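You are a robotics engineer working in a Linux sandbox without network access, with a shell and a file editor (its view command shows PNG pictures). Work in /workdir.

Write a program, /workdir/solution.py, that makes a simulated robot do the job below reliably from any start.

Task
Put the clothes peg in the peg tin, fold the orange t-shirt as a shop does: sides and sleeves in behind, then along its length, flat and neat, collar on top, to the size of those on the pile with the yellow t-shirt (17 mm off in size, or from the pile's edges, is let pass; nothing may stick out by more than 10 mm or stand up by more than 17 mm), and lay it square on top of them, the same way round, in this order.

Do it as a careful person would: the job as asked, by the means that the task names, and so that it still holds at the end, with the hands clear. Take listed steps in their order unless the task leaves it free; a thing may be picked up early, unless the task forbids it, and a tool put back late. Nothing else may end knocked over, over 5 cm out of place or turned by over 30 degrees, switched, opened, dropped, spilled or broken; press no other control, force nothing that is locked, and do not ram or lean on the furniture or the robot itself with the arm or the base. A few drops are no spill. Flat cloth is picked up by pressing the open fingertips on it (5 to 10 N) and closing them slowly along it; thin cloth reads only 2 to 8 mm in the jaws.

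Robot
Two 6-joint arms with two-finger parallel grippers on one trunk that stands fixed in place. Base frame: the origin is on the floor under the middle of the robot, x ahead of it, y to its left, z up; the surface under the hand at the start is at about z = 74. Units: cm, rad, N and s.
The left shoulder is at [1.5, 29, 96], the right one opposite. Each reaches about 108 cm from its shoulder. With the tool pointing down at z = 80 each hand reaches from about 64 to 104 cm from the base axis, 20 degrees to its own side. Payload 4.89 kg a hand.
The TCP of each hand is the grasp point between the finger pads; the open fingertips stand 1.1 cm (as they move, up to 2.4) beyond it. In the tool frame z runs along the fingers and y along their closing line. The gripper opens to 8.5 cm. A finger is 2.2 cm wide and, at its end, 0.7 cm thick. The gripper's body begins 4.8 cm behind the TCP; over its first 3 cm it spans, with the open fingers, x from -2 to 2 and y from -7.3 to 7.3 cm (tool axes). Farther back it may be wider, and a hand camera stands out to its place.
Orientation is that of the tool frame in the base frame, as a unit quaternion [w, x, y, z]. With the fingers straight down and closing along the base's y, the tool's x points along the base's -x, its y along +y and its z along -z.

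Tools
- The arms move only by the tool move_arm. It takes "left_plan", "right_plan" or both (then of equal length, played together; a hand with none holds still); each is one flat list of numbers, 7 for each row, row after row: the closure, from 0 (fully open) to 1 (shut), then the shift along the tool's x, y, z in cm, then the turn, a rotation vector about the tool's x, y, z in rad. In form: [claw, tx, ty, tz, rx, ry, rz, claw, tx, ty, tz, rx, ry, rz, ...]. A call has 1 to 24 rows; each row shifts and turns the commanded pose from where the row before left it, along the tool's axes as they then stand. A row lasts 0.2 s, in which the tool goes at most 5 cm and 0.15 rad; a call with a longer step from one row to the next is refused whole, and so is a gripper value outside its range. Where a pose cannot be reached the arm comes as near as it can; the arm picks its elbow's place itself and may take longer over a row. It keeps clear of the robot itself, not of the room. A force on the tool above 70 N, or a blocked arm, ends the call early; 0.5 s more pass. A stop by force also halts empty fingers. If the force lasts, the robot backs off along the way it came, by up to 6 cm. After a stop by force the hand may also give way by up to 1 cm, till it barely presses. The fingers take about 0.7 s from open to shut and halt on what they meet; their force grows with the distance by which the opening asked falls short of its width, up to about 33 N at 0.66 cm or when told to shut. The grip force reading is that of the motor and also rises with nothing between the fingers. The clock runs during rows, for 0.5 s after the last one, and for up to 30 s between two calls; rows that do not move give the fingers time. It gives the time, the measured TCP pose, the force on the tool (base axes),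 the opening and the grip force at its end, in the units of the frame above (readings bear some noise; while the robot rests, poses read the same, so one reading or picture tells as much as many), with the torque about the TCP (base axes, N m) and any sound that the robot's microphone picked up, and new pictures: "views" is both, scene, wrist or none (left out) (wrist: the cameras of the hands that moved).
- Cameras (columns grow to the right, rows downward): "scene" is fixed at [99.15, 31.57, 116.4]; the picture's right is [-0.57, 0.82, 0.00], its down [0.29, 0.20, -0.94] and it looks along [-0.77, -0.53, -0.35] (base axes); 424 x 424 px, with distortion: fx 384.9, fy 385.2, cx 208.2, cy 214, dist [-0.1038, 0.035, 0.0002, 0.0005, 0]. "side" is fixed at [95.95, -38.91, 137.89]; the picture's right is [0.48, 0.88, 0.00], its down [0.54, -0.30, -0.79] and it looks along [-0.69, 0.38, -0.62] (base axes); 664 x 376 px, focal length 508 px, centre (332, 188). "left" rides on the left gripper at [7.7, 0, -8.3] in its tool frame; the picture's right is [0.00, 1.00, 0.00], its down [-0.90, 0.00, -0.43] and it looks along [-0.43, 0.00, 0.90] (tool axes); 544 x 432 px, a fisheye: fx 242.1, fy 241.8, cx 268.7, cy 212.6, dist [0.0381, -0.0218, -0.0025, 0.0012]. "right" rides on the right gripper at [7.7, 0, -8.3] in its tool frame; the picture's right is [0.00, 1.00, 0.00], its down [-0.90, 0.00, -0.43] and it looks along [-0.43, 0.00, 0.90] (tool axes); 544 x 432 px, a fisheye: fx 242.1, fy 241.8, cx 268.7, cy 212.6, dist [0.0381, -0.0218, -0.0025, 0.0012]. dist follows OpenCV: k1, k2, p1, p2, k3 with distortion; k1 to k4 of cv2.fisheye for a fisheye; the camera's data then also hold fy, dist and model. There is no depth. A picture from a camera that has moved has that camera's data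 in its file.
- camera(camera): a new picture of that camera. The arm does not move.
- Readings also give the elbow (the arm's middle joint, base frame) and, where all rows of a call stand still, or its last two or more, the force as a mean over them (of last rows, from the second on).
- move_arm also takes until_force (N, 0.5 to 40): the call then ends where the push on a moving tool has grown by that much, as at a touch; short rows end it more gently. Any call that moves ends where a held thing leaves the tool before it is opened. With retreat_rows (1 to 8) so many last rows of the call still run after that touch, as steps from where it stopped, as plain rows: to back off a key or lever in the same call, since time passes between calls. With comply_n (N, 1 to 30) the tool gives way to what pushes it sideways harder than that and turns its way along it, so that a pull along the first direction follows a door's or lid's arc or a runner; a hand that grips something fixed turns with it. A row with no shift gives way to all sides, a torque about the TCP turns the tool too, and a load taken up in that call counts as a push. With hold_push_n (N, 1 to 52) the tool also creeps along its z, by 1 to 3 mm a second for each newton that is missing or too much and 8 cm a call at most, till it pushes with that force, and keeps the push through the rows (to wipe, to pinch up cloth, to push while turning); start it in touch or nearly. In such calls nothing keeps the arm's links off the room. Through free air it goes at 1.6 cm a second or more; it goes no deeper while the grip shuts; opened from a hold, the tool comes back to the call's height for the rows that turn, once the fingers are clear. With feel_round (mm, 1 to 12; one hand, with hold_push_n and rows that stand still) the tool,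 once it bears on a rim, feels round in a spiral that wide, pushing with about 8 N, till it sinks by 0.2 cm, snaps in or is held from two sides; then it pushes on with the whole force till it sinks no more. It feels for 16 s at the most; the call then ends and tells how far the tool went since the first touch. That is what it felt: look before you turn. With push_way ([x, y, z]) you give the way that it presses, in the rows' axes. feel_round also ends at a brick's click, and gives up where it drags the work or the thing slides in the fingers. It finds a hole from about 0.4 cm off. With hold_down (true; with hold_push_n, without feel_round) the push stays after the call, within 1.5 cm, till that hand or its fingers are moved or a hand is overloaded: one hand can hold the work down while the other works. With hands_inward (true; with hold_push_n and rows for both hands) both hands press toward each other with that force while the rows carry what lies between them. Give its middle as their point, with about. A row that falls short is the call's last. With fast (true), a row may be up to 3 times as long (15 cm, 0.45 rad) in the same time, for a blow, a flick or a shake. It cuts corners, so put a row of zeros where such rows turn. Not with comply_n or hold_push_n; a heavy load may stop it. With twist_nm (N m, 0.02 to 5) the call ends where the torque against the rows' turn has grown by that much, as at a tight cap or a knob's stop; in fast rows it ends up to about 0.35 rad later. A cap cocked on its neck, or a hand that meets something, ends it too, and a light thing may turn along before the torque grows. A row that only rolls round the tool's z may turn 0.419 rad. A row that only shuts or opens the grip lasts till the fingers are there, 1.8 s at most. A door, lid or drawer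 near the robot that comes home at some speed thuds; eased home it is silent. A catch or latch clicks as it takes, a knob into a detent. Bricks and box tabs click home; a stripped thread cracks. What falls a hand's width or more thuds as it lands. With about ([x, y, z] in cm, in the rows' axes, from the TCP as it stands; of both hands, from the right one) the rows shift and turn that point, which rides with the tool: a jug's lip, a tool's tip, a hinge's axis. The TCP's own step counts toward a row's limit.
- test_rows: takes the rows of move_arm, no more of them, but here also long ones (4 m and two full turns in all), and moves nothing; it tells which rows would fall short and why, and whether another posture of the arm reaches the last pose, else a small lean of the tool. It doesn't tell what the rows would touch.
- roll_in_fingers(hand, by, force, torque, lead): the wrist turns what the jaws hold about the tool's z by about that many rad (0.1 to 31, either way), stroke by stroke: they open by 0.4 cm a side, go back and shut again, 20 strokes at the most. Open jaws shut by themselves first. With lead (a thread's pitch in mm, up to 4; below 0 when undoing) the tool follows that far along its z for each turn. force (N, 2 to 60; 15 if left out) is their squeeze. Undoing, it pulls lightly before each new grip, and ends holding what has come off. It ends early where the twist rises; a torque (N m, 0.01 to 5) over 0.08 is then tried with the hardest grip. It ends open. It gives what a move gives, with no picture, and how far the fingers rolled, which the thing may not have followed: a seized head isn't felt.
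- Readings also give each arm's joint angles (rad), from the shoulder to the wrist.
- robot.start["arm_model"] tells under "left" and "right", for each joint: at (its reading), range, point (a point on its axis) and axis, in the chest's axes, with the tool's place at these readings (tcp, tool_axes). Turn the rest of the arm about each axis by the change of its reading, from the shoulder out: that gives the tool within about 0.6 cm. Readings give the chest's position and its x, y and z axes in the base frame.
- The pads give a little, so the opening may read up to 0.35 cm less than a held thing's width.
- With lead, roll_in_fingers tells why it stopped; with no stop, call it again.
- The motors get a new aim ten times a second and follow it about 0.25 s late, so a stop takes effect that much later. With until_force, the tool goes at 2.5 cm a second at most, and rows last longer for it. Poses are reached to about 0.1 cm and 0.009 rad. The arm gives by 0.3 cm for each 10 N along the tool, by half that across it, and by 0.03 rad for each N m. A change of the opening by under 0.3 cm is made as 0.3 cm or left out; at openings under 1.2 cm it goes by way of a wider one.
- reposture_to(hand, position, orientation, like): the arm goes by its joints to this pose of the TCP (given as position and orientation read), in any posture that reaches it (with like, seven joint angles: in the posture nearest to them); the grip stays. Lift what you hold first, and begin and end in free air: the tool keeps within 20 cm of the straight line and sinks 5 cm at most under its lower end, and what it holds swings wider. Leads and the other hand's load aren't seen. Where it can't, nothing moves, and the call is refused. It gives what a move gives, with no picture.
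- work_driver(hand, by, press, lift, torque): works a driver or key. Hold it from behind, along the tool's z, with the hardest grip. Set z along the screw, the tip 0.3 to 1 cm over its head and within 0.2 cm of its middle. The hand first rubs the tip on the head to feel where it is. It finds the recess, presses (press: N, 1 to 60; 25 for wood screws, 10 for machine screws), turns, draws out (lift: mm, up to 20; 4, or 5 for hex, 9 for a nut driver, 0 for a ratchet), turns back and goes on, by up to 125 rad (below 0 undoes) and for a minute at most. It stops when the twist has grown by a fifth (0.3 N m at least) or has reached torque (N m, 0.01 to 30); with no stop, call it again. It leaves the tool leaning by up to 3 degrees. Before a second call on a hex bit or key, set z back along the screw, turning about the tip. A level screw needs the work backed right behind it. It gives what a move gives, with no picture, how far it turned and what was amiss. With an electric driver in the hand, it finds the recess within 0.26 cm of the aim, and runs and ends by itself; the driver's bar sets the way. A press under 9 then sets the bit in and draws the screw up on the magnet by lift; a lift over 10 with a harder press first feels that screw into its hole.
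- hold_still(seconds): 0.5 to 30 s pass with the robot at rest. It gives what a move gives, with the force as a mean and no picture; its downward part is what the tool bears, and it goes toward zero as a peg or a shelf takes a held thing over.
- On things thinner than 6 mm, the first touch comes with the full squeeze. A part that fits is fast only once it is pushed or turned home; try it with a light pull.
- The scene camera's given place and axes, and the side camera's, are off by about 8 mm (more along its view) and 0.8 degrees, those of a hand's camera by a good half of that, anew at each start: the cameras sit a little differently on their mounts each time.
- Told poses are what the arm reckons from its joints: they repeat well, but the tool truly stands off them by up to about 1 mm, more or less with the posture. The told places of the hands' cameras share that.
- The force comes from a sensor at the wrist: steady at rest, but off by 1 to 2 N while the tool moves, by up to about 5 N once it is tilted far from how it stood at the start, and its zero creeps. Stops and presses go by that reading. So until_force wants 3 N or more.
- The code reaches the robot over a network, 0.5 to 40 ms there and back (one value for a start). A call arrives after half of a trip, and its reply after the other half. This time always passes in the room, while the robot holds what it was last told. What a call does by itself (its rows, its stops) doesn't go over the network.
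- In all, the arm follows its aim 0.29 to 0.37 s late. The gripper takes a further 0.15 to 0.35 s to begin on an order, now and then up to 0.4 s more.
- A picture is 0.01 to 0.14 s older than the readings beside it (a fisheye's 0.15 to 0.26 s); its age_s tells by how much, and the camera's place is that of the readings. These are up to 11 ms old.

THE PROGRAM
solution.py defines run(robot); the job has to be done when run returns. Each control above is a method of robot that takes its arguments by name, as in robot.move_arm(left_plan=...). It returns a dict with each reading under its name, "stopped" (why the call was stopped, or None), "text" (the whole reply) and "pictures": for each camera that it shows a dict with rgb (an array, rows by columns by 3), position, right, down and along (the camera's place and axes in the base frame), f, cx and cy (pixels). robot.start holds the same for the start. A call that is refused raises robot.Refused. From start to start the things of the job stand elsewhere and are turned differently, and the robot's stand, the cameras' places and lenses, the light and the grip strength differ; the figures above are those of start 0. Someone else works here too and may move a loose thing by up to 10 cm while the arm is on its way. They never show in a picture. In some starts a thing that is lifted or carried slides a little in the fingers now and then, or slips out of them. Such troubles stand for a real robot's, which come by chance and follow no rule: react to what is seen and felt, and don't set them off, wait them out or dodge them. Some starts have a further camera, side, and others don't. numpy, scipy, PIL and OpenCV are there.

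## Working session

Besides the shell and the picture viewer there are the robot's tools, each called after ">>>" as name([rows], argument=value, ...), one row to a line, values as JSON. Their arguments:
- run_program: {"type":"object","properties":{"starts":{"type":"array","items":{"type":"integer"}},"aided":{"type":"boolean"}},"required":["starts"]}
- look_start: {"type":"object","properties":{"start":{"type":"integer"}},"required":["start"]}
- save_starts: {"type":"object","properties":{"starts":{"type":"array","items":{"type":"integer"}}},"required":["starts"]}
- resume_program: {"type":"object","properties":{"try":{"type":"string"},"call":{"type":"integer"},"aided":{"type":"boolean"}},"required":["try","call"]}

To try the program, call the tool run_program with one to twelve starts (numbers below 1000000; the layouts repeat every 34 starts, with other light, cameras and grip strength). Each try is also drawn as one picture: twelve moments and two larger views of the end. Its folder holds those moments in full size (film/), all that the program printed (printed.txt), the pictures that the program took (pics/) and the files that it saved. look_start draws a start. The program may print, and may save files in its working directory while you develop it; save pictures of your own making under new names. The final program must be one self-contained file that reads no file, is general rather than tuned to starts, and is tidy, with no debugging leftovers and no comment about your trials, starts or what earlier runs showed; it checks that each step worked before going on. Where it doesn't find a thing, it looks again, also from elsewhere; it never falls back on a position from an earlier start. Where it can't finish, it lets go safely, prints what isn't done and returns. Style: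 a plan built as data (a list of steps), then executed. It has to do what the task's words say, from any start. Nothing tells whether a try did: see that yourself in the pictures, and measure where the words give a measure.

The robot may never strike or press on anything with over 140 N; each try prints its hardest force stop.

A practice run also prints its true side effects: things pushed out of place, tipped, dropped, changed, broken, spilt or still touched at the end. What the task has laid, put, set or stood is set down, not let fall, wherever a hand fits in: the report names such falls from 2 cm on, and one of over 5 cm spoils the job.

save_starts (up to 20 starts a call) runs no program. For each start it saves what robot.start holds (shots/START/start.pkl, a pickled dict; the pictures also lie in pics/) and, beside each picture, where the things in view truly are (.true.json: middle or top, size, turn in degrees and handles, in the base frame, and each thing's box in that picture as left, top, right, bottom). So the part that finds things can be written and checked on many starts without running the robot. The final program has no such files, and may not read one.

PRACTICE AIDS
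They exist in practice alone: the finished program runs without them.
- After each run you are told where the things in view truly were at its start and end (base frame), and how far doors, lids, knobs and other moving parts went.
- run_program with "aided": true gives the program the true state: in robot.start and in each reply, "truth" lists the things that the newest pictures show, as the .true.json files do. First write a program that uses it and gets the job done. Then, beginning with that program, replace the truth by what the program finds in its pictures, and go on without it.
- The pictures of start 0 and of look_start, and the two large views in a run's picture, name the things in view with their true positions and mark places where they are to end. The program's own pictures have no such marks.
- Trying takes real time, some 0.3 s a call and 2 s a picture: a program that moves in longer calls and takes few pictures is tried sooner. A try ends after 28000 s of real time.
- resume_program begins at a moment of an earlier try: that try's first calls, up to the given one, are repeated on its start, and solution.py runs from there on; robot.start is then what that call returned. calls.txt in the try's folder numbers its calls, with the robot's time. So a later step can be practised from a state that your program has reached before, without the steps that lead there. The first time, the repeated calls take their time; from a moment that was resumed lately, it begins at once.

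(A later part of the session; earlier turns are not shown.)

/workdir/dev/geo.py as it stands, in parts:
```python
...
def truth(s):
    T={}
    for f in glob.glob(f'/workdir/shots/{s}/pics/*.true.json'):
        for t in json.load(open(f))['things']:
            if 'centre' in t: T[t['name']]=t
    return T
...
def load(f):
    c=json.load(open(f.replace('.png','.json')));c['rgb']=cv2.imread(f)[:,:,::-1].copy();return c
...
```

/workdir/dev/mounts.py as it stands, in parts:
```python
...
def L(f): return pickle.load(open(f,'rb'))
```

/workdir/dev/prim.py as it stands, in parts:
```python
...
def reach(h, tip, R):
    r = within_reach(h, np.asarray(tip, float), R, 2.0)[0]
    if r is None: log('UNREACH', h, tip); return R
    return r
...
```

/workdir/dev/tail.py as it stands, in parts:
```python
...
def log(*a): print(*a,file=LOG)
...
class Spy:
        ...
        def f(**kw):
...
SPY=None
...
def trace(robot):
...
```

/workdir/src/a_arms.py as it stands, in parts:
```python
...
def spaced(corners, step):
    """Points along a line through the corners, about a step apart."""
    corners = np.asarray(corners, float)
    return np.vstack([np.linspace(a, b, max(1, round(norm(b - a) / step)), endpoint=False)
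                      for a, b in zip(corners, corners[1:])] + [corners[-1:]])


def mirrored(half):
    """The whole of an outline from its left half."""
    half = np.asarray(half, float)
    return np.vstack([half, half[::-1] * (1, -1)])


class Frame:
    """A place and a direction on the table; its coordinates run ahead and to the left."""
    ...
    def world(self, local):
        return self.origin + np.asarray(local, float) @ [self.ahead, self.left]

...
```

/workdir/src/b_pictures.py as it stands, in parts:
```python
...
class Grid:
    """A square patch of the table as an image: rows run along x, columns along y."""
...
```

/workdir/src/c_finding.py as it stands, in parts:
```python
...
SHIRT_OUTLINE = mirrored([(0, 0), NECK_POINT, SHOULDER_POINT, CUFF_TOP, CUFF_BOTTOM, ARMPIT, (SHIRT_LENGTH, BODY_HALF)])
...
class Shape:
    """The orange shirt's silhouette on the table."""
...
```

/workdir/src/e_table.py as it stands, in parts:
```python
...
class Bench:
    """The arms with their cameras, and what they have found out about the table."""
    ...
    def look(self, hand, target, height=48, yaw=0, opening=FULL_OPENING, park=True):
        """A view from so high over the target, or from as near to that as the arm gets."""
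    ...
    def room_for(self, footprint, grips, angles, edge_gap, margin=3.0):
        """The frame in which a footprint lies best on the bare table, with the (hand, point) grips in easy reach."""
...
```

```bash
cd /workdir; cat src/e_table.py; cat dev/tail.py dev/x1.py dev/mk.sh dev/mounts.py dev/geo.py
```

```text
# ---------------------------------------------------------------- the work table

class Bench:
    """The arms with their cameras, and what they have found out about the table."""

    def __init__(self, robot):
        self.arms = Arms(robot)
        self.mounts = {hand: np.zeros(6) for hand in HANDS}
        self.shirt = np.mean([self.arms.tip(hand)[:2] for hand in HANDS], 0)   # where it was last seen or laid
        self.edge = Frame(self.shirt - (22, 0), 0)
        self.peg = self.tin = self.pile = None
        self.axis = None                                                       # the shirt's frame, once it lies flat
        self.area = self.free = None

    def view(self, hand):
        return View(self.arms.picture(hand), self.mounts[hand], self.arms.width(hand) > FULL_OPENING - 0.5)

    def colours(self, view, grid, z):
        return Colours(view, self.edge, grid, z)

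    def parked(self, hand, target):
        """A pose off to the hand's own side, out of the other's way and view."""
        y = SIDE[hand] * max(SIDE[hand] * target[1] + 42, 8)
        return reachable(hand, at((np.clip(target[0] - 10, 48, 62), y), TABLE + 30), pointing_down(-15 * SIDE[hand]))

    def look(self, hand, target, height=48, yaw=0, opening=FULL_OPENING, park=True):
        """A view from so high over the target, or from as near to that as the arm gets."""
        outward = outward_of(hand, target)
        for back in sorted(range(-30, 70, 3), key=abs):
            axes = leaned(pointing_down(yaw), np.degrees(np.arctan2(back, height)), outward)
            tip = at(target - back * outward, TABLE + height) - axes @ CAMERA
            spare, roll, radius = posture(hand, tip, axes)
            if spare > 1.8 and radius > 33 and abs(roll) < 165:
                break
        else:
            raise Trouble(f"the {hand} camera does not get over {np.round(target)}")
        goals = {hand: (tip, axes, opening)}
        if park:
            goals[OTHER[hand]] = self.parked(OTHER[hand], target)
        self.arms.travel(goals, rest=1)
        return self.view(hand)

    def nearer_hand(self, xy):
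        return min(HANDS, key=lambda hand: norm(xy - SHOULDER[hand][:2]))

    def search(self, finder, near, what, height=48, hand=None):
        """What a finder makes of a view near a place; where it finds nothing, it gets views from elsewhere."""
        for offset, yaw in (((0, 0), 0), ((0, 0), 70), ((0, 16), 0), ((0, -16), 0), ((14, 0), 0), ((-10, 0), -70)):
            target = near + offset
            found = finder(self.look(hand or self.nearer_hand(target), target, height, yaw))
            if found is not None:
                return found
            height, hand = 48, None
        raise Trouble(f"the {what} is not to be seen")

    def see_shirt(self, z=TABLE + 0.4):
        """The whole of the shirt's silhouette."""
        def finder(view):
            colours = self.colours(view, Grid(self.shirt, 40, 5), z)
            shape = find_shirt(colours, self.shirt)
            if shape is not None:
                self.shirt = shape.centre
                self.note_free(view)
                if not (colours.grid.grown(shape.mask, 0.6) & ~colours.valid).any():
                    return shape
            return None

        return self.search(finder, self.shirt, "orange shirt", 50, "right")

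    def see_pile(self):
        def finder(view):
            return find_pile([self.colours(view, Grid(self.pile.frame.origin, 32, 6), self.pile.top - 0.8)], self.pile)

        self.pile = self.search(finder, self.pile.frame.origin, "pile", 42)

    def note_free(self, view):
        """Brings the map of the bare table top up to date where a view shows it."""
        colours = self.colours(view, self.area, TABLE)
        seen = colours.valid & colours.on_table & (norm(self.area.places - view.position[:2]) < 1.25 * (view.position[2] - TABLE))
        shirt = find_shirt(colours, self.shirt)
        taken = self.area.opened(~colours.bare(), 0.5)
        if shirt is not None:
            taken &= ~self.area.grown(shirt.mask, 2)
        self.free[seen] = ~taken[seen]

    def room_for(self, footprint, grips, angles, edge_gap, margin=3.0):
        """The frame in which a footprint lies best on the bare table, with the (hand, point) grips in easy reach."""
        clearance = self.area.depth(self.free | (self.edge.local(self.area.places)[..., 0] < 1))
        origins = self.edge.world(np.reshape(np.stack(np.meshgrid(np.arange(-8, 30, 1.0), np.arange(-44, 30, 1.5)), -1), (-1, 2)))
        options = []
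        for angle in angles:
            turn = Frame((0, 0), self.edge.angle + angle)
            points = origins[:, None] + turn.world(footprint)
            cost = 4 * np.maximum(0, margin - self.area.sample(clearance, points).min(1)) ** 2
            cost += 2 * (self.edge.local(points)[..., 0].min(1) - edge_gap) ** 2 + 0.004 * (angle - angles[0]) ** 2
            for hand, point in grips:
                distance = norm(origins + turn.world(point) - SHOULDER[hand][:2])
                cost += 0.002 * np.maximum(0, distance - 70) ** 2 + 0.15 * np.maximum(0, distance - 92) ** 2
            options.append((cost.min(), Frame(origins[cost.argmin()], turn.angle)))
        return min(options, key=lambda option: option[0])[1]

# ================= dev harness
import os, pickle, time, sys, traceback
LOG=open('log.txt','a',buffering=1)
def log(*a): print(*a,file=LOG)
def variant(tag):
    os.makedirs('/tmp/var',exist_ok=True)
    for i in range(99):
        try: os.mkdir(f'/tmp/var/{tag}{i}'); return i
        except FileExistsError: pass
def r1(x,n=1): return np.round(np.asarray(x,float),n).tolist()
def fmt(x):
    if isinstance(x,Frame): return f'F({r1(x.origin)},{x.angle:.1f})'
    if isinstance(x,Pile): return f'P({fmt(x.frame)},{r1(x[1:])})'
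    if isinstance(x,Shape): return f'S({r1(x.centre)},{x.area:.0f}{",UP" if x.face_up else ""})'
    if isinstance(x,Bite): return f'B({r1(x.anchor)},out{bearing(x.outward):.0f},yaw{yaw_of(x.axes):.0f},lean{np.degrees(np.arccos(-x.axes[2,2])):.0f})'
    if isinstance(x,np.ndarray): return str(r1(x,2)) if x.size<13 else ''
    if isinstance(x,dict): return '{'+' '.join(f'{k[0]}:{fmt(v)}' for k,v in x.items())+'}'
    if isinstance(x,(tuple,list)): return '('+' '.join(map(fmt,x))+')' if len(x)<5 else ''
    if isinstance(x,(float,np.floating)): return f'{x:.2f}'
    if isinstance(x,(str,int,bool,np.bool_,type(None))): return str(x)
    return ''
class Spy:
    def __init__(s,r): s.r=r; s.start=r.start; s.Refused=r.Refused; s.n=0; s.last=r.start; s.truth={}; s.note(r.start); s.k=0; s.stack=[]; s.bench=None
    def note(s,r):
        for t in r.get('truth') or []:
            if 'centre' in t: s.truth[t['name']]=t
        if 'left_position' in r: s.last=r
    def __getattr__(s,name):
        def f(**kw):
            r=getattr(s.r,name)(**kw); s.note(r)
            if name!='test_rows': s.n+=1
            for l in r['text'].split('\n'):
                if l and not l.startswith(('clock','left_','right_','chest','left joints','right joints','pictures','stops so far')) and name!='camera': log('TXT',s.n,l[:200])
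            if name=='camera':
                p=dict(r['pictures'][kw['camera']]); s.k+=1; tag='-'.join(x[:11] for x in s.stack[:2]); f=f"p{s.k:02d}_{tag}_{kw['camera'][0]}"
                p['truth']=dict(s.truth); p['reading']={k:v for k,v in s.last.items() if k not in('pictures','text','truth','arm_model')}
                b=s.bench;p['mount']=b.mounts.get(kw['camera']);p['edge']=(b.edge.origin,b.edge.angle);p['shirt']=b.shirt;p['axis']=b.axis and (b.axis.origin,b.axis.angle)
                p['rgb']=cv2.imencode('.png',p['rgb'])[1];pickle.dump(p,open(f+'.pkl','wb'));log('  '*len(s.stack),'pic',f)
            return r
        return f
    def show(s):
        r=s.last;t=s.truth.get('orange t-shirt')
        return ' '.join(f"{h[0]}:z{r[h+'_position'][2]-2.4:.1f} w{r[h+'_gripper_width']}" for h in HANDS)+(f" T{t['own_corners']} n{t['neck']} top{t['top_z']} o{t['lies_open']}".replace(', ',',') if t else '')
SPY=None
def traced(f,quiet=False):
    def g(*a,**k):
        if not quiet: log('  '*len(SPY.stack)+f'[{SPY.n}] {SPY.last["clock"]}s',f.__name__,*[x for x in map(fmt,a) if x]);SPY.stack.append(f.__name__)
        try: r=f(*a,**k)
        except Trouble as e: log('  '*len(SPY.stack),'TROUBLE in',f.__name__,e);raise
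        finally:
            if not quiet: SPY.stack.pop()
        if quiet: log('  '*len(SPY.stack),f.__name__,'->',fmt(r))
        elif f.__name__ in('pinch','let_go'): log('  '*len(SPY.stack),'   ',SPY.show())
        elif f.__name__=='tauten': log('  '*len(SPY.stack),'    half',round(a[0].half,2))
        return r
    g.__name__=f.__name__;g.__doc__=f.__doc__;return g
def trace(robot):
    global SPY
    SPY=Spy(robot);G=globals()
    if G.get('_traced'): return SPY
    G['_traced']=1
    for n in LOUD:
        if n in G: G[n]=traced(G[n])
    for n in QUIET:
        if n in G: G[n]=traced(G[n],True)
    Span.tauten=traced(Span.tauten);Bench.room_for=traced(Bench.room_for,True);Bench.see_shirt=traced(Bench.see_shirt,True)
    init=Bench.__init__
    def init2(s,r): init(s,r);SPY.bench=s
    Bench.__init__=init2
    return SPY
LOUD='survey put_peg_in_tin take_peg spread_shirt stretch_out lay_by_hem swap_hem smooth_sleeves fold_sides fold_over fold_length lay_on_pile pinch let_go recover inspect'.split()
QUIET='calibrated_mounts find_edge find_tin find_peg find_pile find_flat_shirt peg_is_in_tin loose_end straightened refitted sleeve_end'.split()
def snapshot(b):
    pickle.dump({k:((v.origin,v.angle) if isinstance(v,Frame) else ((v.frame.origin,v.frame.angle),*v[1:]) if isinstance(v,Pile) else v) for k,v in vars(b).items() if k not in('arms','area')}|{'area':b.area and (b.area.origin+70)},open(f'state{SPY.n:03d}.st','wb'))
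def restore(b,f):
    for k,v in pickle.load(open(f,'rb')).items():
        setattr(b,k,v if v is None else Frame(*v) if k in('edge','peg','axis') else Pile(Frame(*v[0]),*v[1:]) if k=='pile' else Grid(v,70,2) if k=='area' else v)
def endlook(b):
    SPY.stack=['end'];c=b.pile.frame;h=b.nearer_hand(c.origin);b.look(h,c.origin,42,0);b.look(h,c.origin,30,-90*SIDE[h]);log(SPY.show());log(SPY.truth.get('orange t-shirt'))
VAR=[dict(HEM_EASE=e,CREASE=c) for c in (((0,8.6),(14,8.8),(42.6,7.7)),((0,7.8),(14,8.5),(42.6,7.7))) for e in (.5,.8,1.1)]
def run(robot):
    k=variant('x1_');V=VAR[k%len(VAR)];globals().update(V);log('variant',k,V,time.time());print('variant',k)
    b=Bench(trace(robot))
    try:
        for s in PLAN: globals()[s.__name__](b);snapshot(b)
        endlook(b)
    except Exception as e: log(traceback.format_exc());print('FAILED',repr(e))
    log(time.time())
cd /workdir; cat src/*.py dev/tail.py "$@" > solution.py; python3 -m py_compile solution.py
import sys,time;sys.path.insert(0,'/workdir/dev')
from geo import *
for f in sorted(glob.glob('/workdir/src/*.py')): exec(compile(open(f).read(),f,'exec'))
np.set_printoptions(precision=2,suppress=True,linewidth=200)
def mont(out,c,f='/workdir/dev/m.jpg'):
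    out=list(out)
    while len(out)%c: out.append(out[0]*0)
    cv2.imwrite(f,np.vstack([np.hstack(out[i:i+c]) for i in range(0,len(out),c)]),[1,88])
def up(im): return np.ascontiguousarray(im[::-1,::-1,::-1])
def draw(im,G,pts,col=(0,0,255),closed=True):
    cv2.polylines(im,[np.int32((np.asarray(pts)-G.origin)*G.per_cm*8)[:,::-1].copy()],closed,col,1,cv2.LINE_AA,3)
def label(im,t):
    for i,l in enumerate(t.split('\n')):
        cv2.putText(im,l,(3,13+14*i),0,.42,(0,0,0),3);cv2.putText(im,l,(3,13+14*i),0,.42,(255,255,255),1)
    return im
def L(f): return pickle.load(open(f,'rb'))
import numpy as np, cv2, json, glob, pickle
def project(cam,P):
    P=np.asarray(P,float)-np.asarray(cam['position'])
    x=P@np.asarray(cam['right']);y=P@np.asarray(cam['down']);z=P@np.asarray(cam['along'])
    fx=cam['f'];fy=cam.get('fy',fx)
    if cam.get('model')=='fisheye':
        r=np.hypot(x,y)+1e-9;t=np.arctan2(r,z);k=cam['dist'];t2=t*t
        d=t*(1+t2*(k[0]+t2*(k[1]+t2*(k[2]+t2*k[3]))))
        u,v=x/r*d,y/r*d
    else:
        u,v=x/z,y/z
        if 'dist' in cam:
            k1,k2,p1,p2,k3=cam['dist'];r2=u*u+v*v;g=1+r2*(k1+r2*(k2+r2*k3))
            u,v=u*g+2*p1*u*v+p2*(r2+2*u*u),v*g+p1*(r2+2*v*v)+2*p2*u*v
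    return np.stack([cam['cx']+fx*u,cam['cy']+fy*v],-1)
def ortho(cam,x0,x1,y0,y1,z,s=10):
    # top view: up = +x, left = +y
    xs=x1-(np.arange(round((x1-x0)*s))+.5)/s; ys=y1-(np.arange(round((y1-y0)*s))+.5)/s
    X,Y=np.meshgrid(xs,ys,indexing='ij')
    uv=project(cam,np.stack([X,Y,X*0+z],-1)).astype(np.float32)
    return cv2.remap(cam['rgb'],uv[...,0],uv[...,1],cv2.INTER_CUBIC)
def truth(s):
    T={}
    for f in glob.glob(f'/workdir/shots/{s}/pics/*.true.json'):
        for t in json.load(open(f))['things']:
            if 'centre' in t: T[t['name']]=t
    return T
def start(s): return pickle.load(open(f'/workdir/shots/{s}/start.pkl','rb'))
def load(f):
    c=json.load(open(f.replace('.png','.json')));c['rgb']=cv2.imread(f)[:,:,::-1].copy();return c
def grid(im,x0,x1,y0,y1,s,d=5):
    im=im[:,:,::-1].copy()
    for x in range(int(np.ceil(x0/d)*d),int(x1),d):
        r=int((x1-x)*s);cv2.line(im,(0,r),(8,r),(255,0,0));cv2.putText(im,str(x),(10,r+4),0,.4,(255,0,0))
        for y in range(int(np.ceil(y0/d)*d),int(y1),d): cv2.circle(im,(int((y1-y)*s),r),1,(255,0,0),-1)
    for y in range(int(np.ceil(y0/d)*d),int(y1),d):
        c=int((y1-y)*s);cv2.line(im,(c,0),(c,8),(255,0,0));cv2.putText(im,str(y),(c-10,20),0,.4,(255,0,0))
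    return im
def og(cam,x0,x1,y0,y1,z,s): return grid(ortho(cam,x0,x1,y0,y1,z,s),x0,x1,y0,y1,s)
```

```bash
cd /workdir; cat src/f_steps.py; cat dev/fake.py
```

```text
# ---------------------------------------------------------------- the steps

def survey(bench):
    """Looks the table over with both hand cameras, sets them right against each other and finds the things."""
    def shirt_in(view):
        shape = find_shirt(bench.colours(view, Grid(bench.shirt, 60, 2), TABLE + 3), bench.shirt)
        return shape and shape.centre

    found = [centre for centre in (shirt_in(bench.view(hand)) for hand in HANDS) if centre is not None]
    bench.shirt = min(found, key=lambda centre: norm(centre - bench.shirt)) if found else bench.search(shirt_in, bench.shirt, "orange shirt")
    stations = [("left", (6, 22), 48, 0), ("left", (0, 6), 34, -100), ("left", (2, -2), 44, 60),
                ("right", (-2, 0), 46, 85), ("right", (14, -16), 48, 0), ("right", (0, -12), 32, -90)]
    pictures = [(hand, bench.look(hand, bench.shirt + offset, height, yaw).picture) for hand, offset, height, yaw in stations]
    bench.mounts = calibrated_mounts(pictures, bench.shirt)
    views = [View(picture, bench.mounts[hand]) for hand, picture in pictures]
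    bench.shirt = next(centre for centre in (*map(shirt_in, views[3:]), bench.shirt) if centre is not None)
    bench.edge = find_edge(views, bench.shirt)
    bench.area = Grid(bench.edge.world((25, -5)), 70, 2)
    bench.free = np.zeros((bench.area.size,) * 2, bool)
    for view in views[:5]:
        bench.note_free(view)

    def sought(finder, z, what):
        grid = Grid(bench.edge.world((25, 15)), 42, 5)
        found = finder([bench.colours(view, grid, z) for view in views[:4]])
        if found is None:
            found = bench.search(lambda view: finder([bench.colours(view, grid, z)]), bench.edge.world((20, 22)), what)
        return found

    bench.pile = sought(find_pile, TABLE + 3.4, "pile")
    bench.tin = sought(lambda plans: next((tin for tin in map(find_tin, plans) if tin is not None), None), TABLE + 3, "peg tin")
    bench.peg = sought(find_peg, TABLE + 1, "clothes peg")


def see_tin(bench, view):
    return find_tin(bench.colours(view, Grid(bench.tin, 24, 5), TABLE + 3.5))


def peg_is_in_tin(bench):
    def finder(view):
        tin = see_tin(bench, view)
        if tin is None:
            return None
        bench.tin = tin
        colours = bench.colours(view, Grid(tin, 6, 6), TABLE + 1.4)
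        wood = (colours.red > -0.2) & (colours.yellow > -0.05) & (norm(colours.grid.places - tin) < 4.6)
        return colours.grid.area(colours.grid.opened(wood, 0.2)) > 3

    return bench.search(finder, bench.tin, "peg tin", 28)


def take_peg(bench):
    arms = bench.arms

    def finder(view):
        return find_peg([bench.colours(view, Grid(bench.peg.origin, 26, 6), TABLE + 1)])

    bench.peg = bench.search(finder, bench.peg.origin, "clothes peg", 32, "left")
    for _ in range(4):
        hand = "left" if norm(bench.peg.origin - SHOULDER["left"][:2]) < 88 else "right"
        yaw = (bench.peg.angle + 110) % 180 - 110
        arms.travel({hand: (*reachable(hand, at(bench.peg.origin, TABLE + 11), pointing_down(yaw)), 4.4),
                     OTHER[hand]: bench.parked(OTHER[hand], bench.peg.origin)}, rest=1)
        aimed, seen = bench.peg, finder(View(arms.picture(hand), bench.mounts[hand]))
        bench.peg = seen or bench.search(finder, aimed.origin, "clothes peg", 32)
        if seen and norm(seen.origin - aimed.origin) < 1.5:
            break
    axes = pointing_down(yaw + (bench.peg.angle - yaw + 90) % 180 - 90)
    arms.move({hand: [reachable(hand, at(bench.peg.origin, TABLE + 3), axes)]})
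    arms.move({hand: [(at(bench.peg.origin, TABLE + 0.35),)]}, until_force=8)
    arms.move({hand: [(None, None, 0.0)]})
    arms.move({hand: [(arms.tip(hand) + 11 * UP,)]})
    if not 0.9 < arms.width(hand) < 2.4:
        raise Trouble("the peg is not in the jaws")
    return hand


def put_peg_in_tin(bench):
    arms = bench.arms
    if peg_is_in_tin(bench):
        return
    hand = take_peg(bench)
    for _ in range(4):
        aimed = bench.tin
        view = bench.look(hand, aimed, 27, -15 * SIDE[hand], None, park=False)
        seen = see_tin(bench, view)
        if seen is None:
            seen = see_tin(bench, bench.look(hand, aimed, 45, 0, None, park=False))
        if seen is None:
            raise Trouble("the peg tin is not to be seen")
        bench.tin = seen
        if norm(seen - aimed) < 2.5:
            break
    arms.move({hand: [reachable(hand, at(bench.tin, z), arms.axes(hand)) for z in (TABLE + 8, TABLE + 4.5)]})
    arms.move({hand: [(at(bench.tin, TABLE + 0.85),)]}, until_force=5)
    arms.move({hand: [(None, None, 3.4)]})
    arms.move({hand: [(arms.tip(hand) + 10 * UP,)]})
    if not peg_is_in_tin(bench):
        raise Trouble("the peg does not lie in the tin")


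def loose_end(shape):
    """A bite at the corner of the cloth that sticks out farthest, along its more open side."""
    rays = shape.outline - shape.centre
    corner = np.argmax(norm(rays) + 0.15 * rays @ heading(-60))
    tip = shape.outline[corner]
    sides = []
    for way in (1, -1):
        run = np.roll(shape.outline, -corner, 0)[::way]
        near, far = (run[np.argmax(norm(run - tip) * (np.arange(len(run)) > 0) > cm)] for cm in (4, 6.5))
        along = unit(near - tip)
        sides.append((norm(far - shape.centre), tip + 4.0 * along + 1.9 * way * across(along), -along))
    return max(sides, key=lambda side: side[0])[1:]


def stretch_out(bench, shape):
    """Draws the shirt out by a loose end, takes the end that trails, and lays it down taut over the table's edge."""
    arms = bench.arms
    line = bench.room_for(mirrored([(-4, 0), (-4, 13), (10, 14), (25, 12), (45, 4)]), [("left", (0, 7)), ("right", (43, 0))],
                          (-90, -80, -70), 2)
    anchor, outward = loose_end(shape)
    pinch(arms, {"right": bite("right", anchor, outward, -40)}, 4.2)
    axes = pointing_down(line.angle)
    arms.move({"right": [reachable("right", at(anchor, TABLE + 24), arms.axes("right")),
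                         reachable("right", at(line.origin, TABLE + 50), axes)]}, rest=3)
    arms.move({"right": [reachable("right", at(line.world((ahead, 0)), TABLE + height), axes)
                         for ahead, height in ((0, 43), (21.5, 23), (43, 3.5))]})
    check_held(arms, ["right"])
    view = bench.look("left", line.world((-3, 3)), 40, line.angle, park=False)
    trail = find_shirt(bench.colours(view, Grid(line.origin, 26, 6), TABLE + 0.8), line.world((8, 0)))
    if trail is None:
        raise Trouble("the trailing end of the shirt is not to be seen")
    local = line.local(trail.outline)
    end = trail.outline[np.argmin(local[:, 0] + np.maximum(0, 4 - local[:, 1]) * 2)]
    pinch(arms, {"left": bite("left", end + 2.0 * line.ahead - 2.1 * line.left, line.left, line.angle)}, 4.2)

    lay = bench.room_for(mirrored([(0, 0), (0, 17), (16, 17), (30, 18), (34, 24), (40, 24)]),
                         [(hand, (38.5, 22 * SIDE[hand])) for hand in HANDS], (0, 5, -5, 10), -4)
    span = Span(arms)
    span.half = min(span.half, 20.4)
    span.move([(span.frame, TABLE + 22), (lay.moved(8), TABLE + 38), (lay, TABLE + 38)])
    span.tauten(21.8)
    span.move([(lay, TABLE + 30), (lay.moved(13), TABLE + 26), (lay.moved(38.5), TABLE + 1.5)])
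    let_go(arms, {hand: np.zeros(3) for hand in HANDS}, 4.2)
    bench.shirt = lay.world((24, 0))


HEM_EASE = 0.8
HEM_PATH = ((-3, 45.5), (-3, 39), (33, 6), (39.3, 0.7))


def lay_by_hem(bench, shape, hem):
    """Lifts the shirt by both corners of its hem and lays it away from the robot."""
    arms = bench.arms
    bites = {}
    for way in (1, -1):
        side = hem.local(shape.edge(hem.world((-4, 0)), way * hem.left))[1] - way * 1.4
        anchor = shape.edge(hem.world((-8, side)), hem.ahead) - 2.2 * hem.ahead
        hand = "left" if way * hem.left[1] > 0 else "right"
        bites[hand] = bite(hand, anchor, hem.ahead, bearing(-way * hem.left))
    lay = bench.room_for(spaced(SHIRT_OUTLINE, 4), [(hand, (ahead, SIDE[hand] * aside)) for hand in HANDS
                                                    for ahead, aside in ((43, 15), (42, 5.5), (2, 5.5))],
                         (0, 8, -8, 16, -16, 24, 32, 40), 2.5)
    pinch(arms, bites, 3.2)
    span = Span(arms)
    hang = lay.moved(HEM_PATH[0][0])
    span.move([(Frame(span.frame.origin - 4 * hem.ahead, span.frame.angle), TABLE + 8), (hang.moved(14), TABLE + 31),
               (hang.moved(4), TABLE + 45.5), (hang, TABLE + 45.5)])
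    span.tauten(BODY_HALF + 1)
    span.half -= HEM_EASE
    span.move([(lay.moved(ahead), TABLE + height) for ahead, height in HEM_PATH], rest=1)
    let_go(arms, {hand: at(3 * lay.ahead, 0) for hand in HANDS})
    bench.shirt = lay.world((21, 0))


def sleeve_end(shape, axis, way):
    """How far from the shirt's middle line a sleeve reaches, and the station of the middle of its end."""
    local = axis.local(shape.outline)
    local = local[local[:, 0] < 22]
    reach = (way * local[:, 1]).max()
    return reach, np.mean(np.percentile(local[way * local[:, 1] > reach - 3.3, 0], (0, 100)))


def cuff_bite(hand, shape, axis, way):
    """A bite at the middle of a cuff."""
    _, station = sleeve_end(shape, axis, way)
    ends = [shape.edge(axis.world((station + shift, 0)), way * axis.left) for shift in (-1.5, 0, 1.5)]
    slope = np.clip(way * (ends[0] - ends[2]) @ axis.left / 3, -0.2, 0.5)
    outward = unit(way * axis.left + slope * axis.ahead)
    return bite(hand, ends[1] - 2.0 * outward, outward, axis.angle)


def smooth_sleeves(bench, shape, axis):
    """Draws both sleeves out to the sides till the chest is flat."""
    arms = bench.arms
    pinch(arms, {hand: cuff_bite(hand, shape, axis, SIDE[hand]) for hand in HANDS}, 2.8, 0.4)
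    span = Span(arms)
    chest = axis.moved(11.7)
    span.move([(span.frame, TABLE + 3)])
    span.half = max(span.half, 17.8)
    span.move([(chest, TABLE + 3)])
    span.tauten(20.8, 0.9)
    span.half -= 0.3
    span.move([(chest, TABLE + 0.7)])
    let_go(arms, {hand: at(2.5 * SIDE[hand] * axis.left, 0) for hand in HANDS})


def spread_shirt(bench):
    """Brings the shirt to lie flat and face down, with its hem away from the robot."""
    smoothed = 0
    for _ in range(8):
        shape = bench.see_shirt()
        axis, hem = find_flat_shirt(shape), find_hem(shape)
        if axis is not None and abs(axis.angle) < 60 and not shape.face_up:
            if smoothed == 2 or min(sleeve_end(shape, axis, way)[0] for way in (1, -1)) > SLEEVE_OUT:
                bench.axis = axis
                return
            smooth_sleeves(bench, shape, axis)
            smoothed += 1
        elif hem is not None:
            lay_by_hem(bench, shape, hem)
        else:
            stretch_out(bench, shape)
    raise Trouble("the shirt does not lie flat")


SLEEVE_OUT = 22.2
CREASE = ((0, 8.6), (14, 8.8), (SHIRT_LENGTH, 7.7))


def fold_over(arms, hand, grip, crease, slack=0.3):
    """Pinches the cloth and lays it over a crease, given as a frame along it."""
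    along, aside = crease.local(grip.anchor)
    way = np.sign(aside)
    pinch(arms, {hand: grip}, 2.8)
    yaw = yaw_of(grip.axes)
    mirror = yaw + (2 * (crease.angle - yaw) + 90) % 180 - 90
    arc = [reachable(hand, at(crease.world((along, aside * np.cos(angle))), TABLE + 0.6 + 0.7 * abs(aside) * np.sin(angle)),
                     pointing_down(yaw if angle < 1.5 else mirror)) for angle in np.radians([35, 65, 95, 125, 155])]
    end = reachable(hand, at(crease.world((along, way * slack - aside)), TABLE + 1.0), pointing_down(mirror))
    arms.move({hand: arc + [end]}, step=3, rest=1)
    check_held(arms, [hand])
    let_go(arms, {hand: at(-2.5 * way * crease.left, 0)})


def refitted(shape, axis, parts):
    return shape.fitted(axis, np.vstack([spaced(part, 1.0) for part in parts]))[0]


def fold_sides(bench):
    """Folds the sides in by the hem's corners, then the sleeves by their cuffs."""
    arms = bench.arms

    def crease(way, a, b):
        a, b = (bench.axis.world((s, way * half)) for s, half in (a, b))
        return Frame(a, bearing(b - a))

    def handiest(anchor):
        hand = bench.nearer_hand(anchor)
        arms.travel({OTHER[hand]: bench.parked(OTHER[hand], bench.axis.world((20, 0)))})
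        return hand

    shape = bench.see_shirt()
    axis = bench.axis
    for way in (1, -1):
        side = shape.edge(axis.world((SHIRT_LENGTH - 2.5, 0)), way * axis.left) - 2.0 * way * axis.left
        anchor = shape.edge(side - 8 * axis.ahead, axis.ahead) - 1.6 * axis.ahead
        hand = handiest(anchor)
        fold_over(arms, hand, bite(hand, anchor, way * axis.left, axis.angle), crease(way, *CREASE[1:]))
    for way in (1, -1):
        shape = bench.see_shirt()
        bench.axis = refitted(shape, bench.axis, [mirrored([(0, 0), NECK_POINT])[[1, 0, 2]], [(SHIRT_LENGTH, 6), (SHIRT_LENGTH, -6)],
                                                  *([(33, w * 8.3), (41, w * 8.0)] for w in (1, -1))])
        hand = handiest(bench.axis.world((12, way * 20)))
        fold_over(arms, hand, cuff_bite(hand, shape, bench.axis, way), crease(way, *CREASE[:2]))


HEM_BITE, HEM_SHORT, PACKET_BITE = 1.5, 2.0, 3.5


def fold_length(bench):
    """Takes the hem in both hands and lays it over to the collar."""
    arms = bench.arms
    shape = bench.see_shirt(TABLE + 0.9)
    axis = straightened(shape, bench.axis, (7, 10, 13, 16, 30, 34, 38))
    axis = axis.moved(axis.local(shape.outline)[:, 0].min() - NECK_POINT[0])
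    aside = half_widths(shape, axis, [SHIRT_LENGTH - 2.5]).mean() - 2.4
    bites = {hand: bite(hand, shape.edge(axis.world((30, SIDE[hand] * aside)), axis.ahead) - HEM_BITE * axis.ahead, axis.ahead,
                        inward=-0.32 * SIDE[hand] * axis.left) for hand in HANDS}
    pinch(arms, bites, HEM_BITE + 1.2, 0.3)
    span = Span(arms, 20)
    span.half = norm(bites["left"].anchor - bites["right"].anchor) / 2 + 0.2
    start, end = axis.local(span.frame.origin)[0], HEM_SHORT + HEM_BITE
    middle, radius = (start + end) / 2, (start - end) / 2
    span.move([(axis.moved(middle + radius * np.cos(angle)), TABLE + 1.5 + 0.6 * radius * np.sin(angle))
               for angle in np.radians([30, 60, 90, 120, 150])] + [(axis.moved(end), TABLE + 1.8)], step=3.5, rest=1)
    let_go(arms, {hand: at(-2.5 * axis.ahead, 0) for hand in HANDS})
    bench.axis, bench.shirt = axis, axis.world((10, 0))


def lay_on_pile(bench):
    """Lifts the packet by its fold and lays it on the pile toward the robot, which turns it face up."""
    arms = bench.arms
    bench.see_pile()
    shape = bench.see_shirt(TABLE + 1.1)
    axis = straightened(shape, bench.axis, (6, 9, 12, 15, 18))
    fold = np.mean([axis.local(shape.edge(axis.world((10, aside)), axis.ahead))[0] for aside in (-5, 0, 5)])
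    length = fold - axis.local(shape.outline)[:, 0].min()
    grip = axis.moved(fold - PACKET_BITE)
    pinch(arms, {hand: bite(hand, grip.world((0, 6.5 * SIDE[hand])), axis.ahead, inward=-0.17 * SIDE[hand] * axis.left)
                 for hand in HANDS}, PACKET_BITE + 1.5, 0.4)
    span = Span(arms, 12)
    span.half = 6.65
    span.move([(grip.moved(-1.5), TABLE + 7), (grip.moved(-10.5), TABLE + 18), (grip.moved(-13.5), TABLE + 22),
               (grip.moved(-11.5), TABLE + 27)], step=3.5)
    pile, top = bench.pile.frame, bench.pile.top
    span.move([(pile.moved(length / 2 + 0.5), top + 23.3)], step=4)
    span.move([(pile.moved(length / 2 - 2), top + 18.8), (pile.moved(PACKET_BITE + 3.2 - length / 2), top + 3.8),
               (pile.moved(PACKET_BITE - length / 2), top + 1.1)], step=3, rest=1)
    let_go(arms, {hand: at(-3.5 * pile.ahead, 0.3) for hand in HANDS})
    bench.shirt = pile.origin


PLAN = [survey, put_peg_in_tin, spread_shirt, fold_sides, fold_length, lay_on_pile]


def run(robot):
    bench = Bench(robot)
    for step in PLAN:
        step(bench)
"""kinematic stand-in for dry runs of the motion code"""
import pickle,numpy as np,sys
from scipy.spatial.transform import Rotation as Ro
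class Fake:
    class Refused(Exception): pass
    def __init__(s,n=0,truth=None):
        s.start=pickle.load(open(f'/workdir/shots/{n}/start.pkl','rb'));s.start['truth']=truth;s.r=dict(s.start);s.t=0
        s.P={h:(np.array(s.r[h+'_position']),Ro.from_quat(np.roll(s.r[h+'_orientation'],-1))) for h in('left','right')}
    def move_arm(s,**kw):
        r=dict(s.r);r['text']='';r['stopped']=None
        for h in s.P:
            if h+'_plan' in kw:
                rows=np.reshape(kw[h+'_plan'],(-1,7));p,R=s.P[h];assert len(rows)<=24
                for w in rows:
                    assert np.linalg.norm(w[1:4])<=5 and (np.linalg.norm(w[4:])<=.15 or np.abs(w[1:6]).max()<1e-6),w
                    p=p+R.apply(w[1:4]);R=R*Ro.from_rotvec(w[4:])
                s.P[h]=(p,R);r[h+'_position']=p.round(2).tolist();r[h+'_orientation']=np.roll(R.as_quat(),1).tolist();r[h+'_gripper_width']=max(.35,8.5*(1-w[0]));r[h+'_force']=[0,0,round(max(0,(76.65-p[2])*33),1)]
        s.t+=.5+.2*len(rows);r['clock']=round(s.t,1);s.r=r;return r
    def camera(s,camera): return dict(text='',stopped=None,pictures=s.start['pictures'],truth=s.start['truth'])
```

```bash
cd /workdir; cat > dev/dry.py <<'EOF'
import os,sys
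exec(open('/workdir/dev/mounts.py').read())
os.makedirs('/tmp/dry',exist_ok=True);os.chdir('/tmp/dry');os.system('rm -f log.txt *.pkl')
exec(open('/workdir/dev/tail.py').read())
from fake import Fake
c=L('/tmp/cal238.pkl');print(type(c),[type(x) for x in c])
EOF
python3 dev/dry.py; python3 -c "
import pickle
c=pickle.load(open('/tmp/cal238.pkl','rb'))
print(len(c[0]),[ (x[0],list(x[1])) if isinstance(x,tuple) else type(x) for x in c[0]][:2])"; ls runs; ls /tmp/v/00 | head -50
```

```text
<class 'tuple'> [<class 'list'>, <class 'dict'>]
10 [('left', ['position', 'right', 'down', 'along', 'f', 'cx', 'cy', 'fy', 'dist', 'model', 'age_s', 'rgb', 'truth', 'reading']), ('right', ['position', 'right', 'down', 'along', 'f', 'cx', 'cy', 'fy', 'dist', 'model', 'age_s', 'rgb', 'truth', 'reading'])]
003_start1
004_start0
005_start0
005_start17
005_start2
006_start0
006_start102
006_start136
006_start170
006_start204
006_start238
006_start272
006_start306
006_start34
006_start340
006_start374
006_start68
007_start0
007_start102
007_start136
007_start170
007_start204
007_start238
007_start272
007_start306
007_start34
007_start340
007_start374
007_start68
008_start204
009_start204
010_start204
011_start204
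012_start204
013_start204
014_start408
014_start442
014_start476
014_start510
014_start544
014_start578
014_start612
014_start646
014_start680
014_start714
014_start748
014_start782
015_start612
016_start612
calls.txt
film
film.png
log.txt
p01_line_l.pkl
p02_cufflay_r.pkl
p03_hemlay_r.pkl
p04_flap_r.pkl
p05_stack_r.pkl
p06_carry_s.pkl
p07_end_l.pkl
p08_end_s.pkl
pics
printed.txt
solution.py
```

```bash
cd /workdir; cat > dev/dry.py <<'EOF'
import os,sys
exec(open('/workdir/dev/mounts.py').read())
os.makedirs('/tmp/dry',exist_ok=True);os.chdir('/tmp/dry');os.system('rm -f log.txt *.pkl')
exec(open('/workdir/dev/tail.py').read())
from fake import Fake
pics,mounts=L('/tmp/cal238.pkl')
class F(Fake):
    k=0
    def camera(s,camera):
        own=[p for h,p in pics if h==camera];s.k+=1
        return dict(text='',stopped=None,pictures={camera:own[s.k%len(own)]},truth=None)
def shp(P,axis):
    g=Grid(axis.world((20,0)),40,5);m=np.zeros((g.size,)*2,np.uint8)
    cv2.fillPoly(m,[np.int32((axis.world(P)-g.origin)*5)[:,::-1].copy()],1);return Shape(g,m>0)
def attempt(f,*a):
    try: f(*a);print(f.__name__,'ok',SPY.last['clock'])
    except Exception: print(f.__name__,traceback.format_exc()[-700:])
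b=Bench(trace(F(0)))
attempt(survey,b)
ax=Frame((42,-15),3)
b.search=lambda finder,near,what,*a:(b.look('left',near),dict(peg=b.peg).get(what[-3:],False))[1]
find_peg=lambda p:b.peg
attempt(take_peg,b)
Bench.see_shirt=lambda s,z=0:(s.look('right',s.shirt,50),S)[1]
S=shp(SHIRT_OUTLINE,ax)
fs=find_shirt;find_shirt=lambda c,n:S
attempt(stretch_out,b,S)
attempt(lay_by_hem,b,shp(SHIRT_OUTLINE,Frame((70,-15),180)),Frame((45,-15),180))
attempt(smooth_sleeves,b,S,ax)
attempt(spread_shirt,b)
b.axis=ax
attempt(fold_sides,b)
S=shp(mirrored([(0,0),(-1.6,5.5),(0,8.7),(42.6,7.7)]),ax)
attempt(fold_length,b)
S=shp(mirrored([(0,0),(-1.6,5.5),(0,8.7),(20.6,8.7)]),ax)
b.see_pile=lambda:0
attempt(lay_on_pile,b)
attempt(endlook,b)
EOF
time python3 dev/dry.py; cut -c1-200 /tmp/dry/log.txt | head -120
```

```text
survey ok 19.0
take_peg Traceback (most recent call last):
  File "/workdir/dev/dry.py", line 16, in attempt
    try: f(*a);print(f.__name__,'ok',SPY.last['clock'])
         ~^^^^
  File "<string>", line 49, in g
  File "/workdir/src/f_steps.py", line 76, in take_peg
    raise Trouble("the peg is not in the jaws")
Trouble: the peg is not in the jaws

stretch_out ok 68.3
lay_by_hem ok 98.7
smooth_sleeves ok 116.6
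spread_shirt ok 118.9
fold_sides ok 182.2
fold_length ok 200.0
lay_on_pile ok 224.9
endlook ok 230.7
[0] 0.0s survey
   pic p01_survey_l
   pic p02_survey_r
   pic p03_survey_l
   pic p04_survey_l
   pic p05_survey_l
   pic p06_survey_r
   pic p07_survey_r
   pic p08_survey_r
   calibrated_mounts -> {l:[0.03, 0.56, -0.06, 0.0, -0.0, -0.0] r:[0.32, 0.14, -0.04, -0.01, -0.0, 0.0]}
   find_edge -> F([37.7, -20.5],0.0)
   find_pile -> P(F([76.6, 3.8],24.5),[21.9, 17.6, 77.5])
   find_tin -> [45.63, 9.0]
   find_peg -> F([47.9, -8.3],-10.0)
[14] 19.0s take_peg
   pic p09_take_peg_l
   pic p10_take_peg_l
   TROUBLE in take_peg the peg is not in the jaws
[22] 27.8s stretch_out S([62.6, -14.0],1464)
   room_for -> F([53.7, -10.5],-90.0)
   loose_end -> ([83.28, -24.85] [0.05, -1.0])
  [22] 27.8s pinch {r:B([83.3, -24.9],out-87,yaw3,lean0)} 4.20
       l:z85.3 w0.35 r:z74.3 w0.35
   pic p11_stretch_out_l
  [30] 46.3s pinch {l:B([55.1, 3.6],out0,yaw-90,lean0)} 4.20
       l:z74.3 w0.35 r:z77.5 w0.35
   room_for -> F([33.7, 3.0],0.0)
  [35] 56.6s tauten 21.80
       half 21.9
  [42] 66.3s let_go {l:[0.0, 0.0, 0.0] r:[0.0, 0.0, 0.0]} 4.20
       l:z82.5 w4.2 r:z82.5 w4.2
[44] 68.3s lay_by_hem S([49.3, -15.0],1466) F([45.0, -15.0],-180.0)
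   room_for -> F([43.7, -40.5],24.0)
  [44] 68.3s pinch {r:B([29.6, -29.4],out180,yaw90,lean16) l:B([29.6, -0.8],out180,yaw-90,lean0)} 3.20
       l:z74.2 w0.35 r:z74.2 w0.35
  [50] 82.9s tauten 17.00
       half 17.1
  [60] 96.7s let_go {l:[2.74, 1.22, 0.0] r:[2.74, 1.22, 0.0]}
       l:z81.7 w2.6 r:z81.7 w2.6
[62] 98.7s smooth_sleeves S([62.6, -14.0],1464) F([42.0, -15.0],3.0)
   sleeve_end -> (22.84 11.42)
   sleeve_end -> (23.03 11.35)
  [62] 98.7s pinch {l:B([51.7, 5.3],out75,yaw-15,lean0) r:B([53.6, -34.5],out-65,yaw25,lean0)} 2.80 0.40
       l:z74.2 w0.35 r:z74.2 w0.35
  [70] 109.5s tauten 20.80 0.90
       half 20.96
  [75] 114.6s let_go {l:[-0.13, 2.5, 0.0] r:[0.13, -2.5, 0.0]}
       l:z81.7 w2.6 r:z81.7 w2.6
[77] 116.6s spread_shirt
   pic p12_spread_shir_r
   find_flat_shirt -> F([41.9, -15.1],3.1)
   sleeve_end -> (22.93 11.45)
   sleeve_end -> (22.94 11.44)
[79] 118.9s fold_sides
   pic p13_fold_sides_r
  [82] 122.1s fold_over left B([82.2, 0.9],out93,yaw3,lean0) F([55.5, -5.5],0.8)
    [82] 122.1s pinch {l:B([82.2, 0.9],out93,yaw3,lean0)} 2.80
         l:z74.2 w0.35 r:z104.0 w8.5
    [87] 131.4s let_go {l:[0.03, -2.5, 0.0]}
         l:z82.0 w2.6 r:z104.0 w8.5
  [90] 136.3s fold_over right B([83.6, -26.9],out-87,yaw3,lean0) F([56.4, -23.1],5.2)
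    [90] 136.3s pinch {r:B([83.6, -26.9],out-87,yaw3,lean0)} 2.80
         l:z104.0 w2.6 r:z74.2 w0.35
    [95] 146.0s let_go {r:[-0.23, 2.49, 0.0]}
         l:z104.0 w2.6 r:z82.0 w2.6
   pic p14_fold_sides_r
   refitted -> F([42.4, -18.3],-4.2)
   sleeve_end -> (26.93 8.23)
  [100] 152.8s fold_over left B([51.9, 5.2],out71,yaw-19,lean0) F([43.1, -9.7],-3.3)
    [100] 152.8s pinch {l:B([51.9, 5.2],out71,yaw-19,lean0)} 2.80
         l:z74.2 w0.35 r:z104.0 w8.5
    [105] 163.5s let_go {l:[-0.15, -2.5, 0.0]}
         l:z82.0 w2.6 r:z104.0 w8.5
   pic p15_fold_sides_r
   refitted -> F([42.4, -18.3],-4.2)
   sleeve_end -> (18.59 12.38)
  [110] 169.5s fold_over right B([52.7, -35.0],out-68,yaw22,lean0) F([41.8, -26.8],-5.0)
    [110] 169.5s pinch {r:B([52.7, -35.0],out-68,yaw22,lean0)} 2.80
         l:z104.0 w2.6 r:z74.2 w0.35
    [115] 180.2s let_go {r:[0.22, 2.49, 0.0]}
         l:z104.0 w2.6 r:z82.0 w2.6
[117] 182.2s fold_length
   pic p16_fold_length_r
   straightened -> F([42.7, -15.0],3.0)
  [119] 184.5s pinch {l:B([82.7, -7.4],out3,yaw-87,lean20) r:B([83.1, -18.4],out3,yaw-87,lean20)} 2.70 0.30
       l:z74.2 w0.35 r:z74.2 w0.35
  [126] 198.0s let_go {l:[-2.5, -0.13, 0.0] r:[-2.5, -0.13, 0.0]}
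       l:z82.7 w2.6 r:z82.7 w2.6
[128] 200.0s lay_on_pile
   pic p17_lay_on_pile_r
   straightened -> F([41.9, -15.2],3.1)
  [130] 203.1s pinch {l:B([58.7, -7.7],out3,yaw-87,lean12) r:B([59.4, -20.7],out3,yaw-87,lean12)} 5.00 0.40
       l:z74.4 w0.35 r:z74.4 w0.35
  [140] 222.7s let_go {l:[-3.19, -1.45, 0.3] r:[-3.19, -1.45, 0.3]}
       l:z85.9 w2.6 r:z85.9 w2.6
   pic p18_end_l
   pic p19_end_l
l:z93.3 w8.5 r:z104.0 w2.6
None
real	0m9.547s
user	0m9.431s
sys	0m0.328s
```

```bash
cd /workdir; python3 - <<'EOF'
import re
p='src/e_table.py';s=open(p).read()
s=s.replace('''        """The frame in which a footprint lies best on the bare table, with the (hand, point) grips in easy reach."""
''','''        """The frame in which a footprint, given by its left half, lies best on the bare table, with the (hand, point) grips in easy reach."""
        footprint = np.vstack([spaced(footprint, 4) * (1, share) for share in np.linspace(-1, 1, 6)])
''')
open(p,'w').write(s)
p='src/f_steps.py';s=open(p).read()
s=s.replace("bench.room_for(mirrored([(-4, 0), (-4, 13), (10, 14), (25, 12), (45, 4)]),","bench.room_for([(-4, 13), (10, 14), (25, 12), (45, 4)],")
s=s.replace("bench.room_for(mirrored([(0, 0), (0, 17), (16, 17), (30, 18), (34, 24), (40, 24)]),","bench.room_for([(0, 17), (16, 17), (30, 18), (34, 24), (40, 24)],")
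s=s.replace("bench.room_for(spaced(SHIRT_OUTLINE, 4),","bench.room_for(SHIRT_OUTLINE[1:7],")
open(p,'w').write(s)
EOF
cat >> dev/dry.py <<'EOF'
cv2.imwrite('/workdir/dev/m.jpg',cv2.resize(b.free[::-1,::-1].astype(np.uint8)*255,None,fx=2,fy=2))
EOF
python3 dev/dry.py | tail -3; grep room_for /tmp/dry/log.txt
```

```text
fold_length ok 199.4
lay_on_pile ok 224.3
endlook ok 230.1
   room_for -> F([53.7, -10.5],-90.0)
   room_for -> F([33.7, -34.5],0.0)
   room_for -> F([43.7, -40.5],24.0)
```

View /workdir/dev/m.jpg

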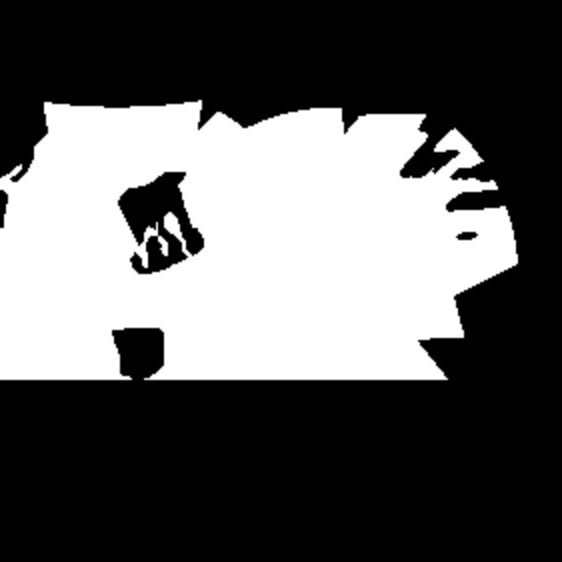

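```bash
cd /workdir; sh dev/mk.sh dev/x1.py; python3 - <<'EOF'
import sys;sys.path.insert(0,'dev')
from geo import *
for s in range(34):
    T=truth(s);print(s,' '.join(f"{k[:9]}{np.round(v['centre'][:2]).astype(int).tolist()}" for k,v in T.items() if any(w in k for w in('shirt','peg'))).replace(', ',','))
EOF
```

```text
0 clothes p[48,-8] orange t-[54,-20] peg tin[46,9] folded ye[76,4] folded bl[77,4]
1 clothes p[36,7] orange t-[52,-10] folded ye[61,13] folded bl[62,13] peg tin[38,26]
2 clothes p[48,-10] orange t-[60,-21] peg tin[46,16] folded ye[77,0] folded bl[78,1]
3 clothes p[37,-4] orange t-[53,-20] folded ye[67,0] folded bl[68,2] peg tin[38,19]
4 clothes p[60,-8] orange t-[76,-21] peg tin[61,18] folded ye[84,7] folded bl[85,7]
5 clothes p[41,1] orange t-[59,-21] folded ye[66,8] folded bl[67,7] peg tin[43,20]
6 clothes p[50,0] orange t-[61,-15] peg tin[48,25] folded ye[78,10] folded bl[79,10]
7 clothes p[47,-4] orange t-[50,-25] folded ye[66,1] peg tin[41,9] folded bl[68,1]
8 clothes p[60,3] orange t-[80,-10] peg tin[62,30] folded ye[85,18] folded bl[86,19]
9 clothes p[47,-6] orange t-[46,-24] folded ye[67,0] peg tin[44,13] folded bl[68,0]
10 clothes p[66,1] orange t-[72,-23] peg tin[68,14]
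11 clothes p[41,-9] orange t-[54,-26] folded ye[63,-3] folded bl[64,-3] peg tin[40,7]
12 clothes p[45,5] orange t-[51,-12] folded ye[67,11] folded bl[68,12] peg tin[38,22]
13 clothes p[43,3] orange t-[55,-11] folded ye[70,9] folded bl[71,11]
14 clothes p[56,8] orange t-[66,-25] peg tin[52,19] folded ye[78,6] folded bl[79,8]
15 clothes p[73,31] orange t-[73,6] peg tin[61,39] folded ye[90,26] folded bl[91,27]
16 clothes p[61,-2] orange t-[70,-20] peg tin[56,15]
17 clothes p[47,-8] orange t-[51,-22] peg tin[49,14] folded ye[74,2] folded bl[75,2]
18 clothes p[48,4] orange t-[52,-21] folded ye[72,9] folded bl[73,10] peg tin[44,17]
19 clothes p[51,-9] orange t-[71,-26] peg tin[54,15] folded ye[81,-3]
20 clothes p[70,-10] orange t-[86,-30] peg tin[74,8]
21 clothes p[45,-7] orange t-[45,-35] folded ye[68,-7] peg tin[37,9] folded bl[69,-8]
22 clothes p[44,-4] orange t-[52,-23] folded ye[65,2] peg tin[39,15] folded bl[66,3]
23 clothes p[36,7] orange t-[55,-22] folded ye[59,2] folded bl[60,3] peg tin[37,18]
24 clothes p[42,-2] orange t-[51,-19] folded ye[65,9] folded bl[66,8] peg tin[36,20]
25 clothes p[68,30] orange t-[70,15] peg tin[64,49]
26 clothes p[69,25] orange t-[70,0] peg tin[56,34] folded ye[88,16] folded bl[89,16]
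27 clothes p[40,-7] orange t-[46,-30] folded ye[63,5] folded bl[64,6] peg tin[36,12]
28 clothes p[50,-6] orange t-[66,-19] peg tin[52,12] folded ye[82,3] folded bl[83,4]
29 clothes p[52,-3] orange t-[62,-32] peg tin[52,8] folded ye[82,-2] folded bl[82,-2]
30 clothes p[35,19] orange t-[45,-4] folded ye[62,13] folded bl[63,13]
31 clothes p[86,9] orange t-[87,-19] peg tin[78,26]
32 clothes p[68,13] orange t-[82,-13] peg tin[65,25] folded ye[88,18] folded bl[89,18]
33 clothes p[36,1] orange t-[44,-13] folded ye[58,14] folded bl[59,14] peg tin[36,21]
```

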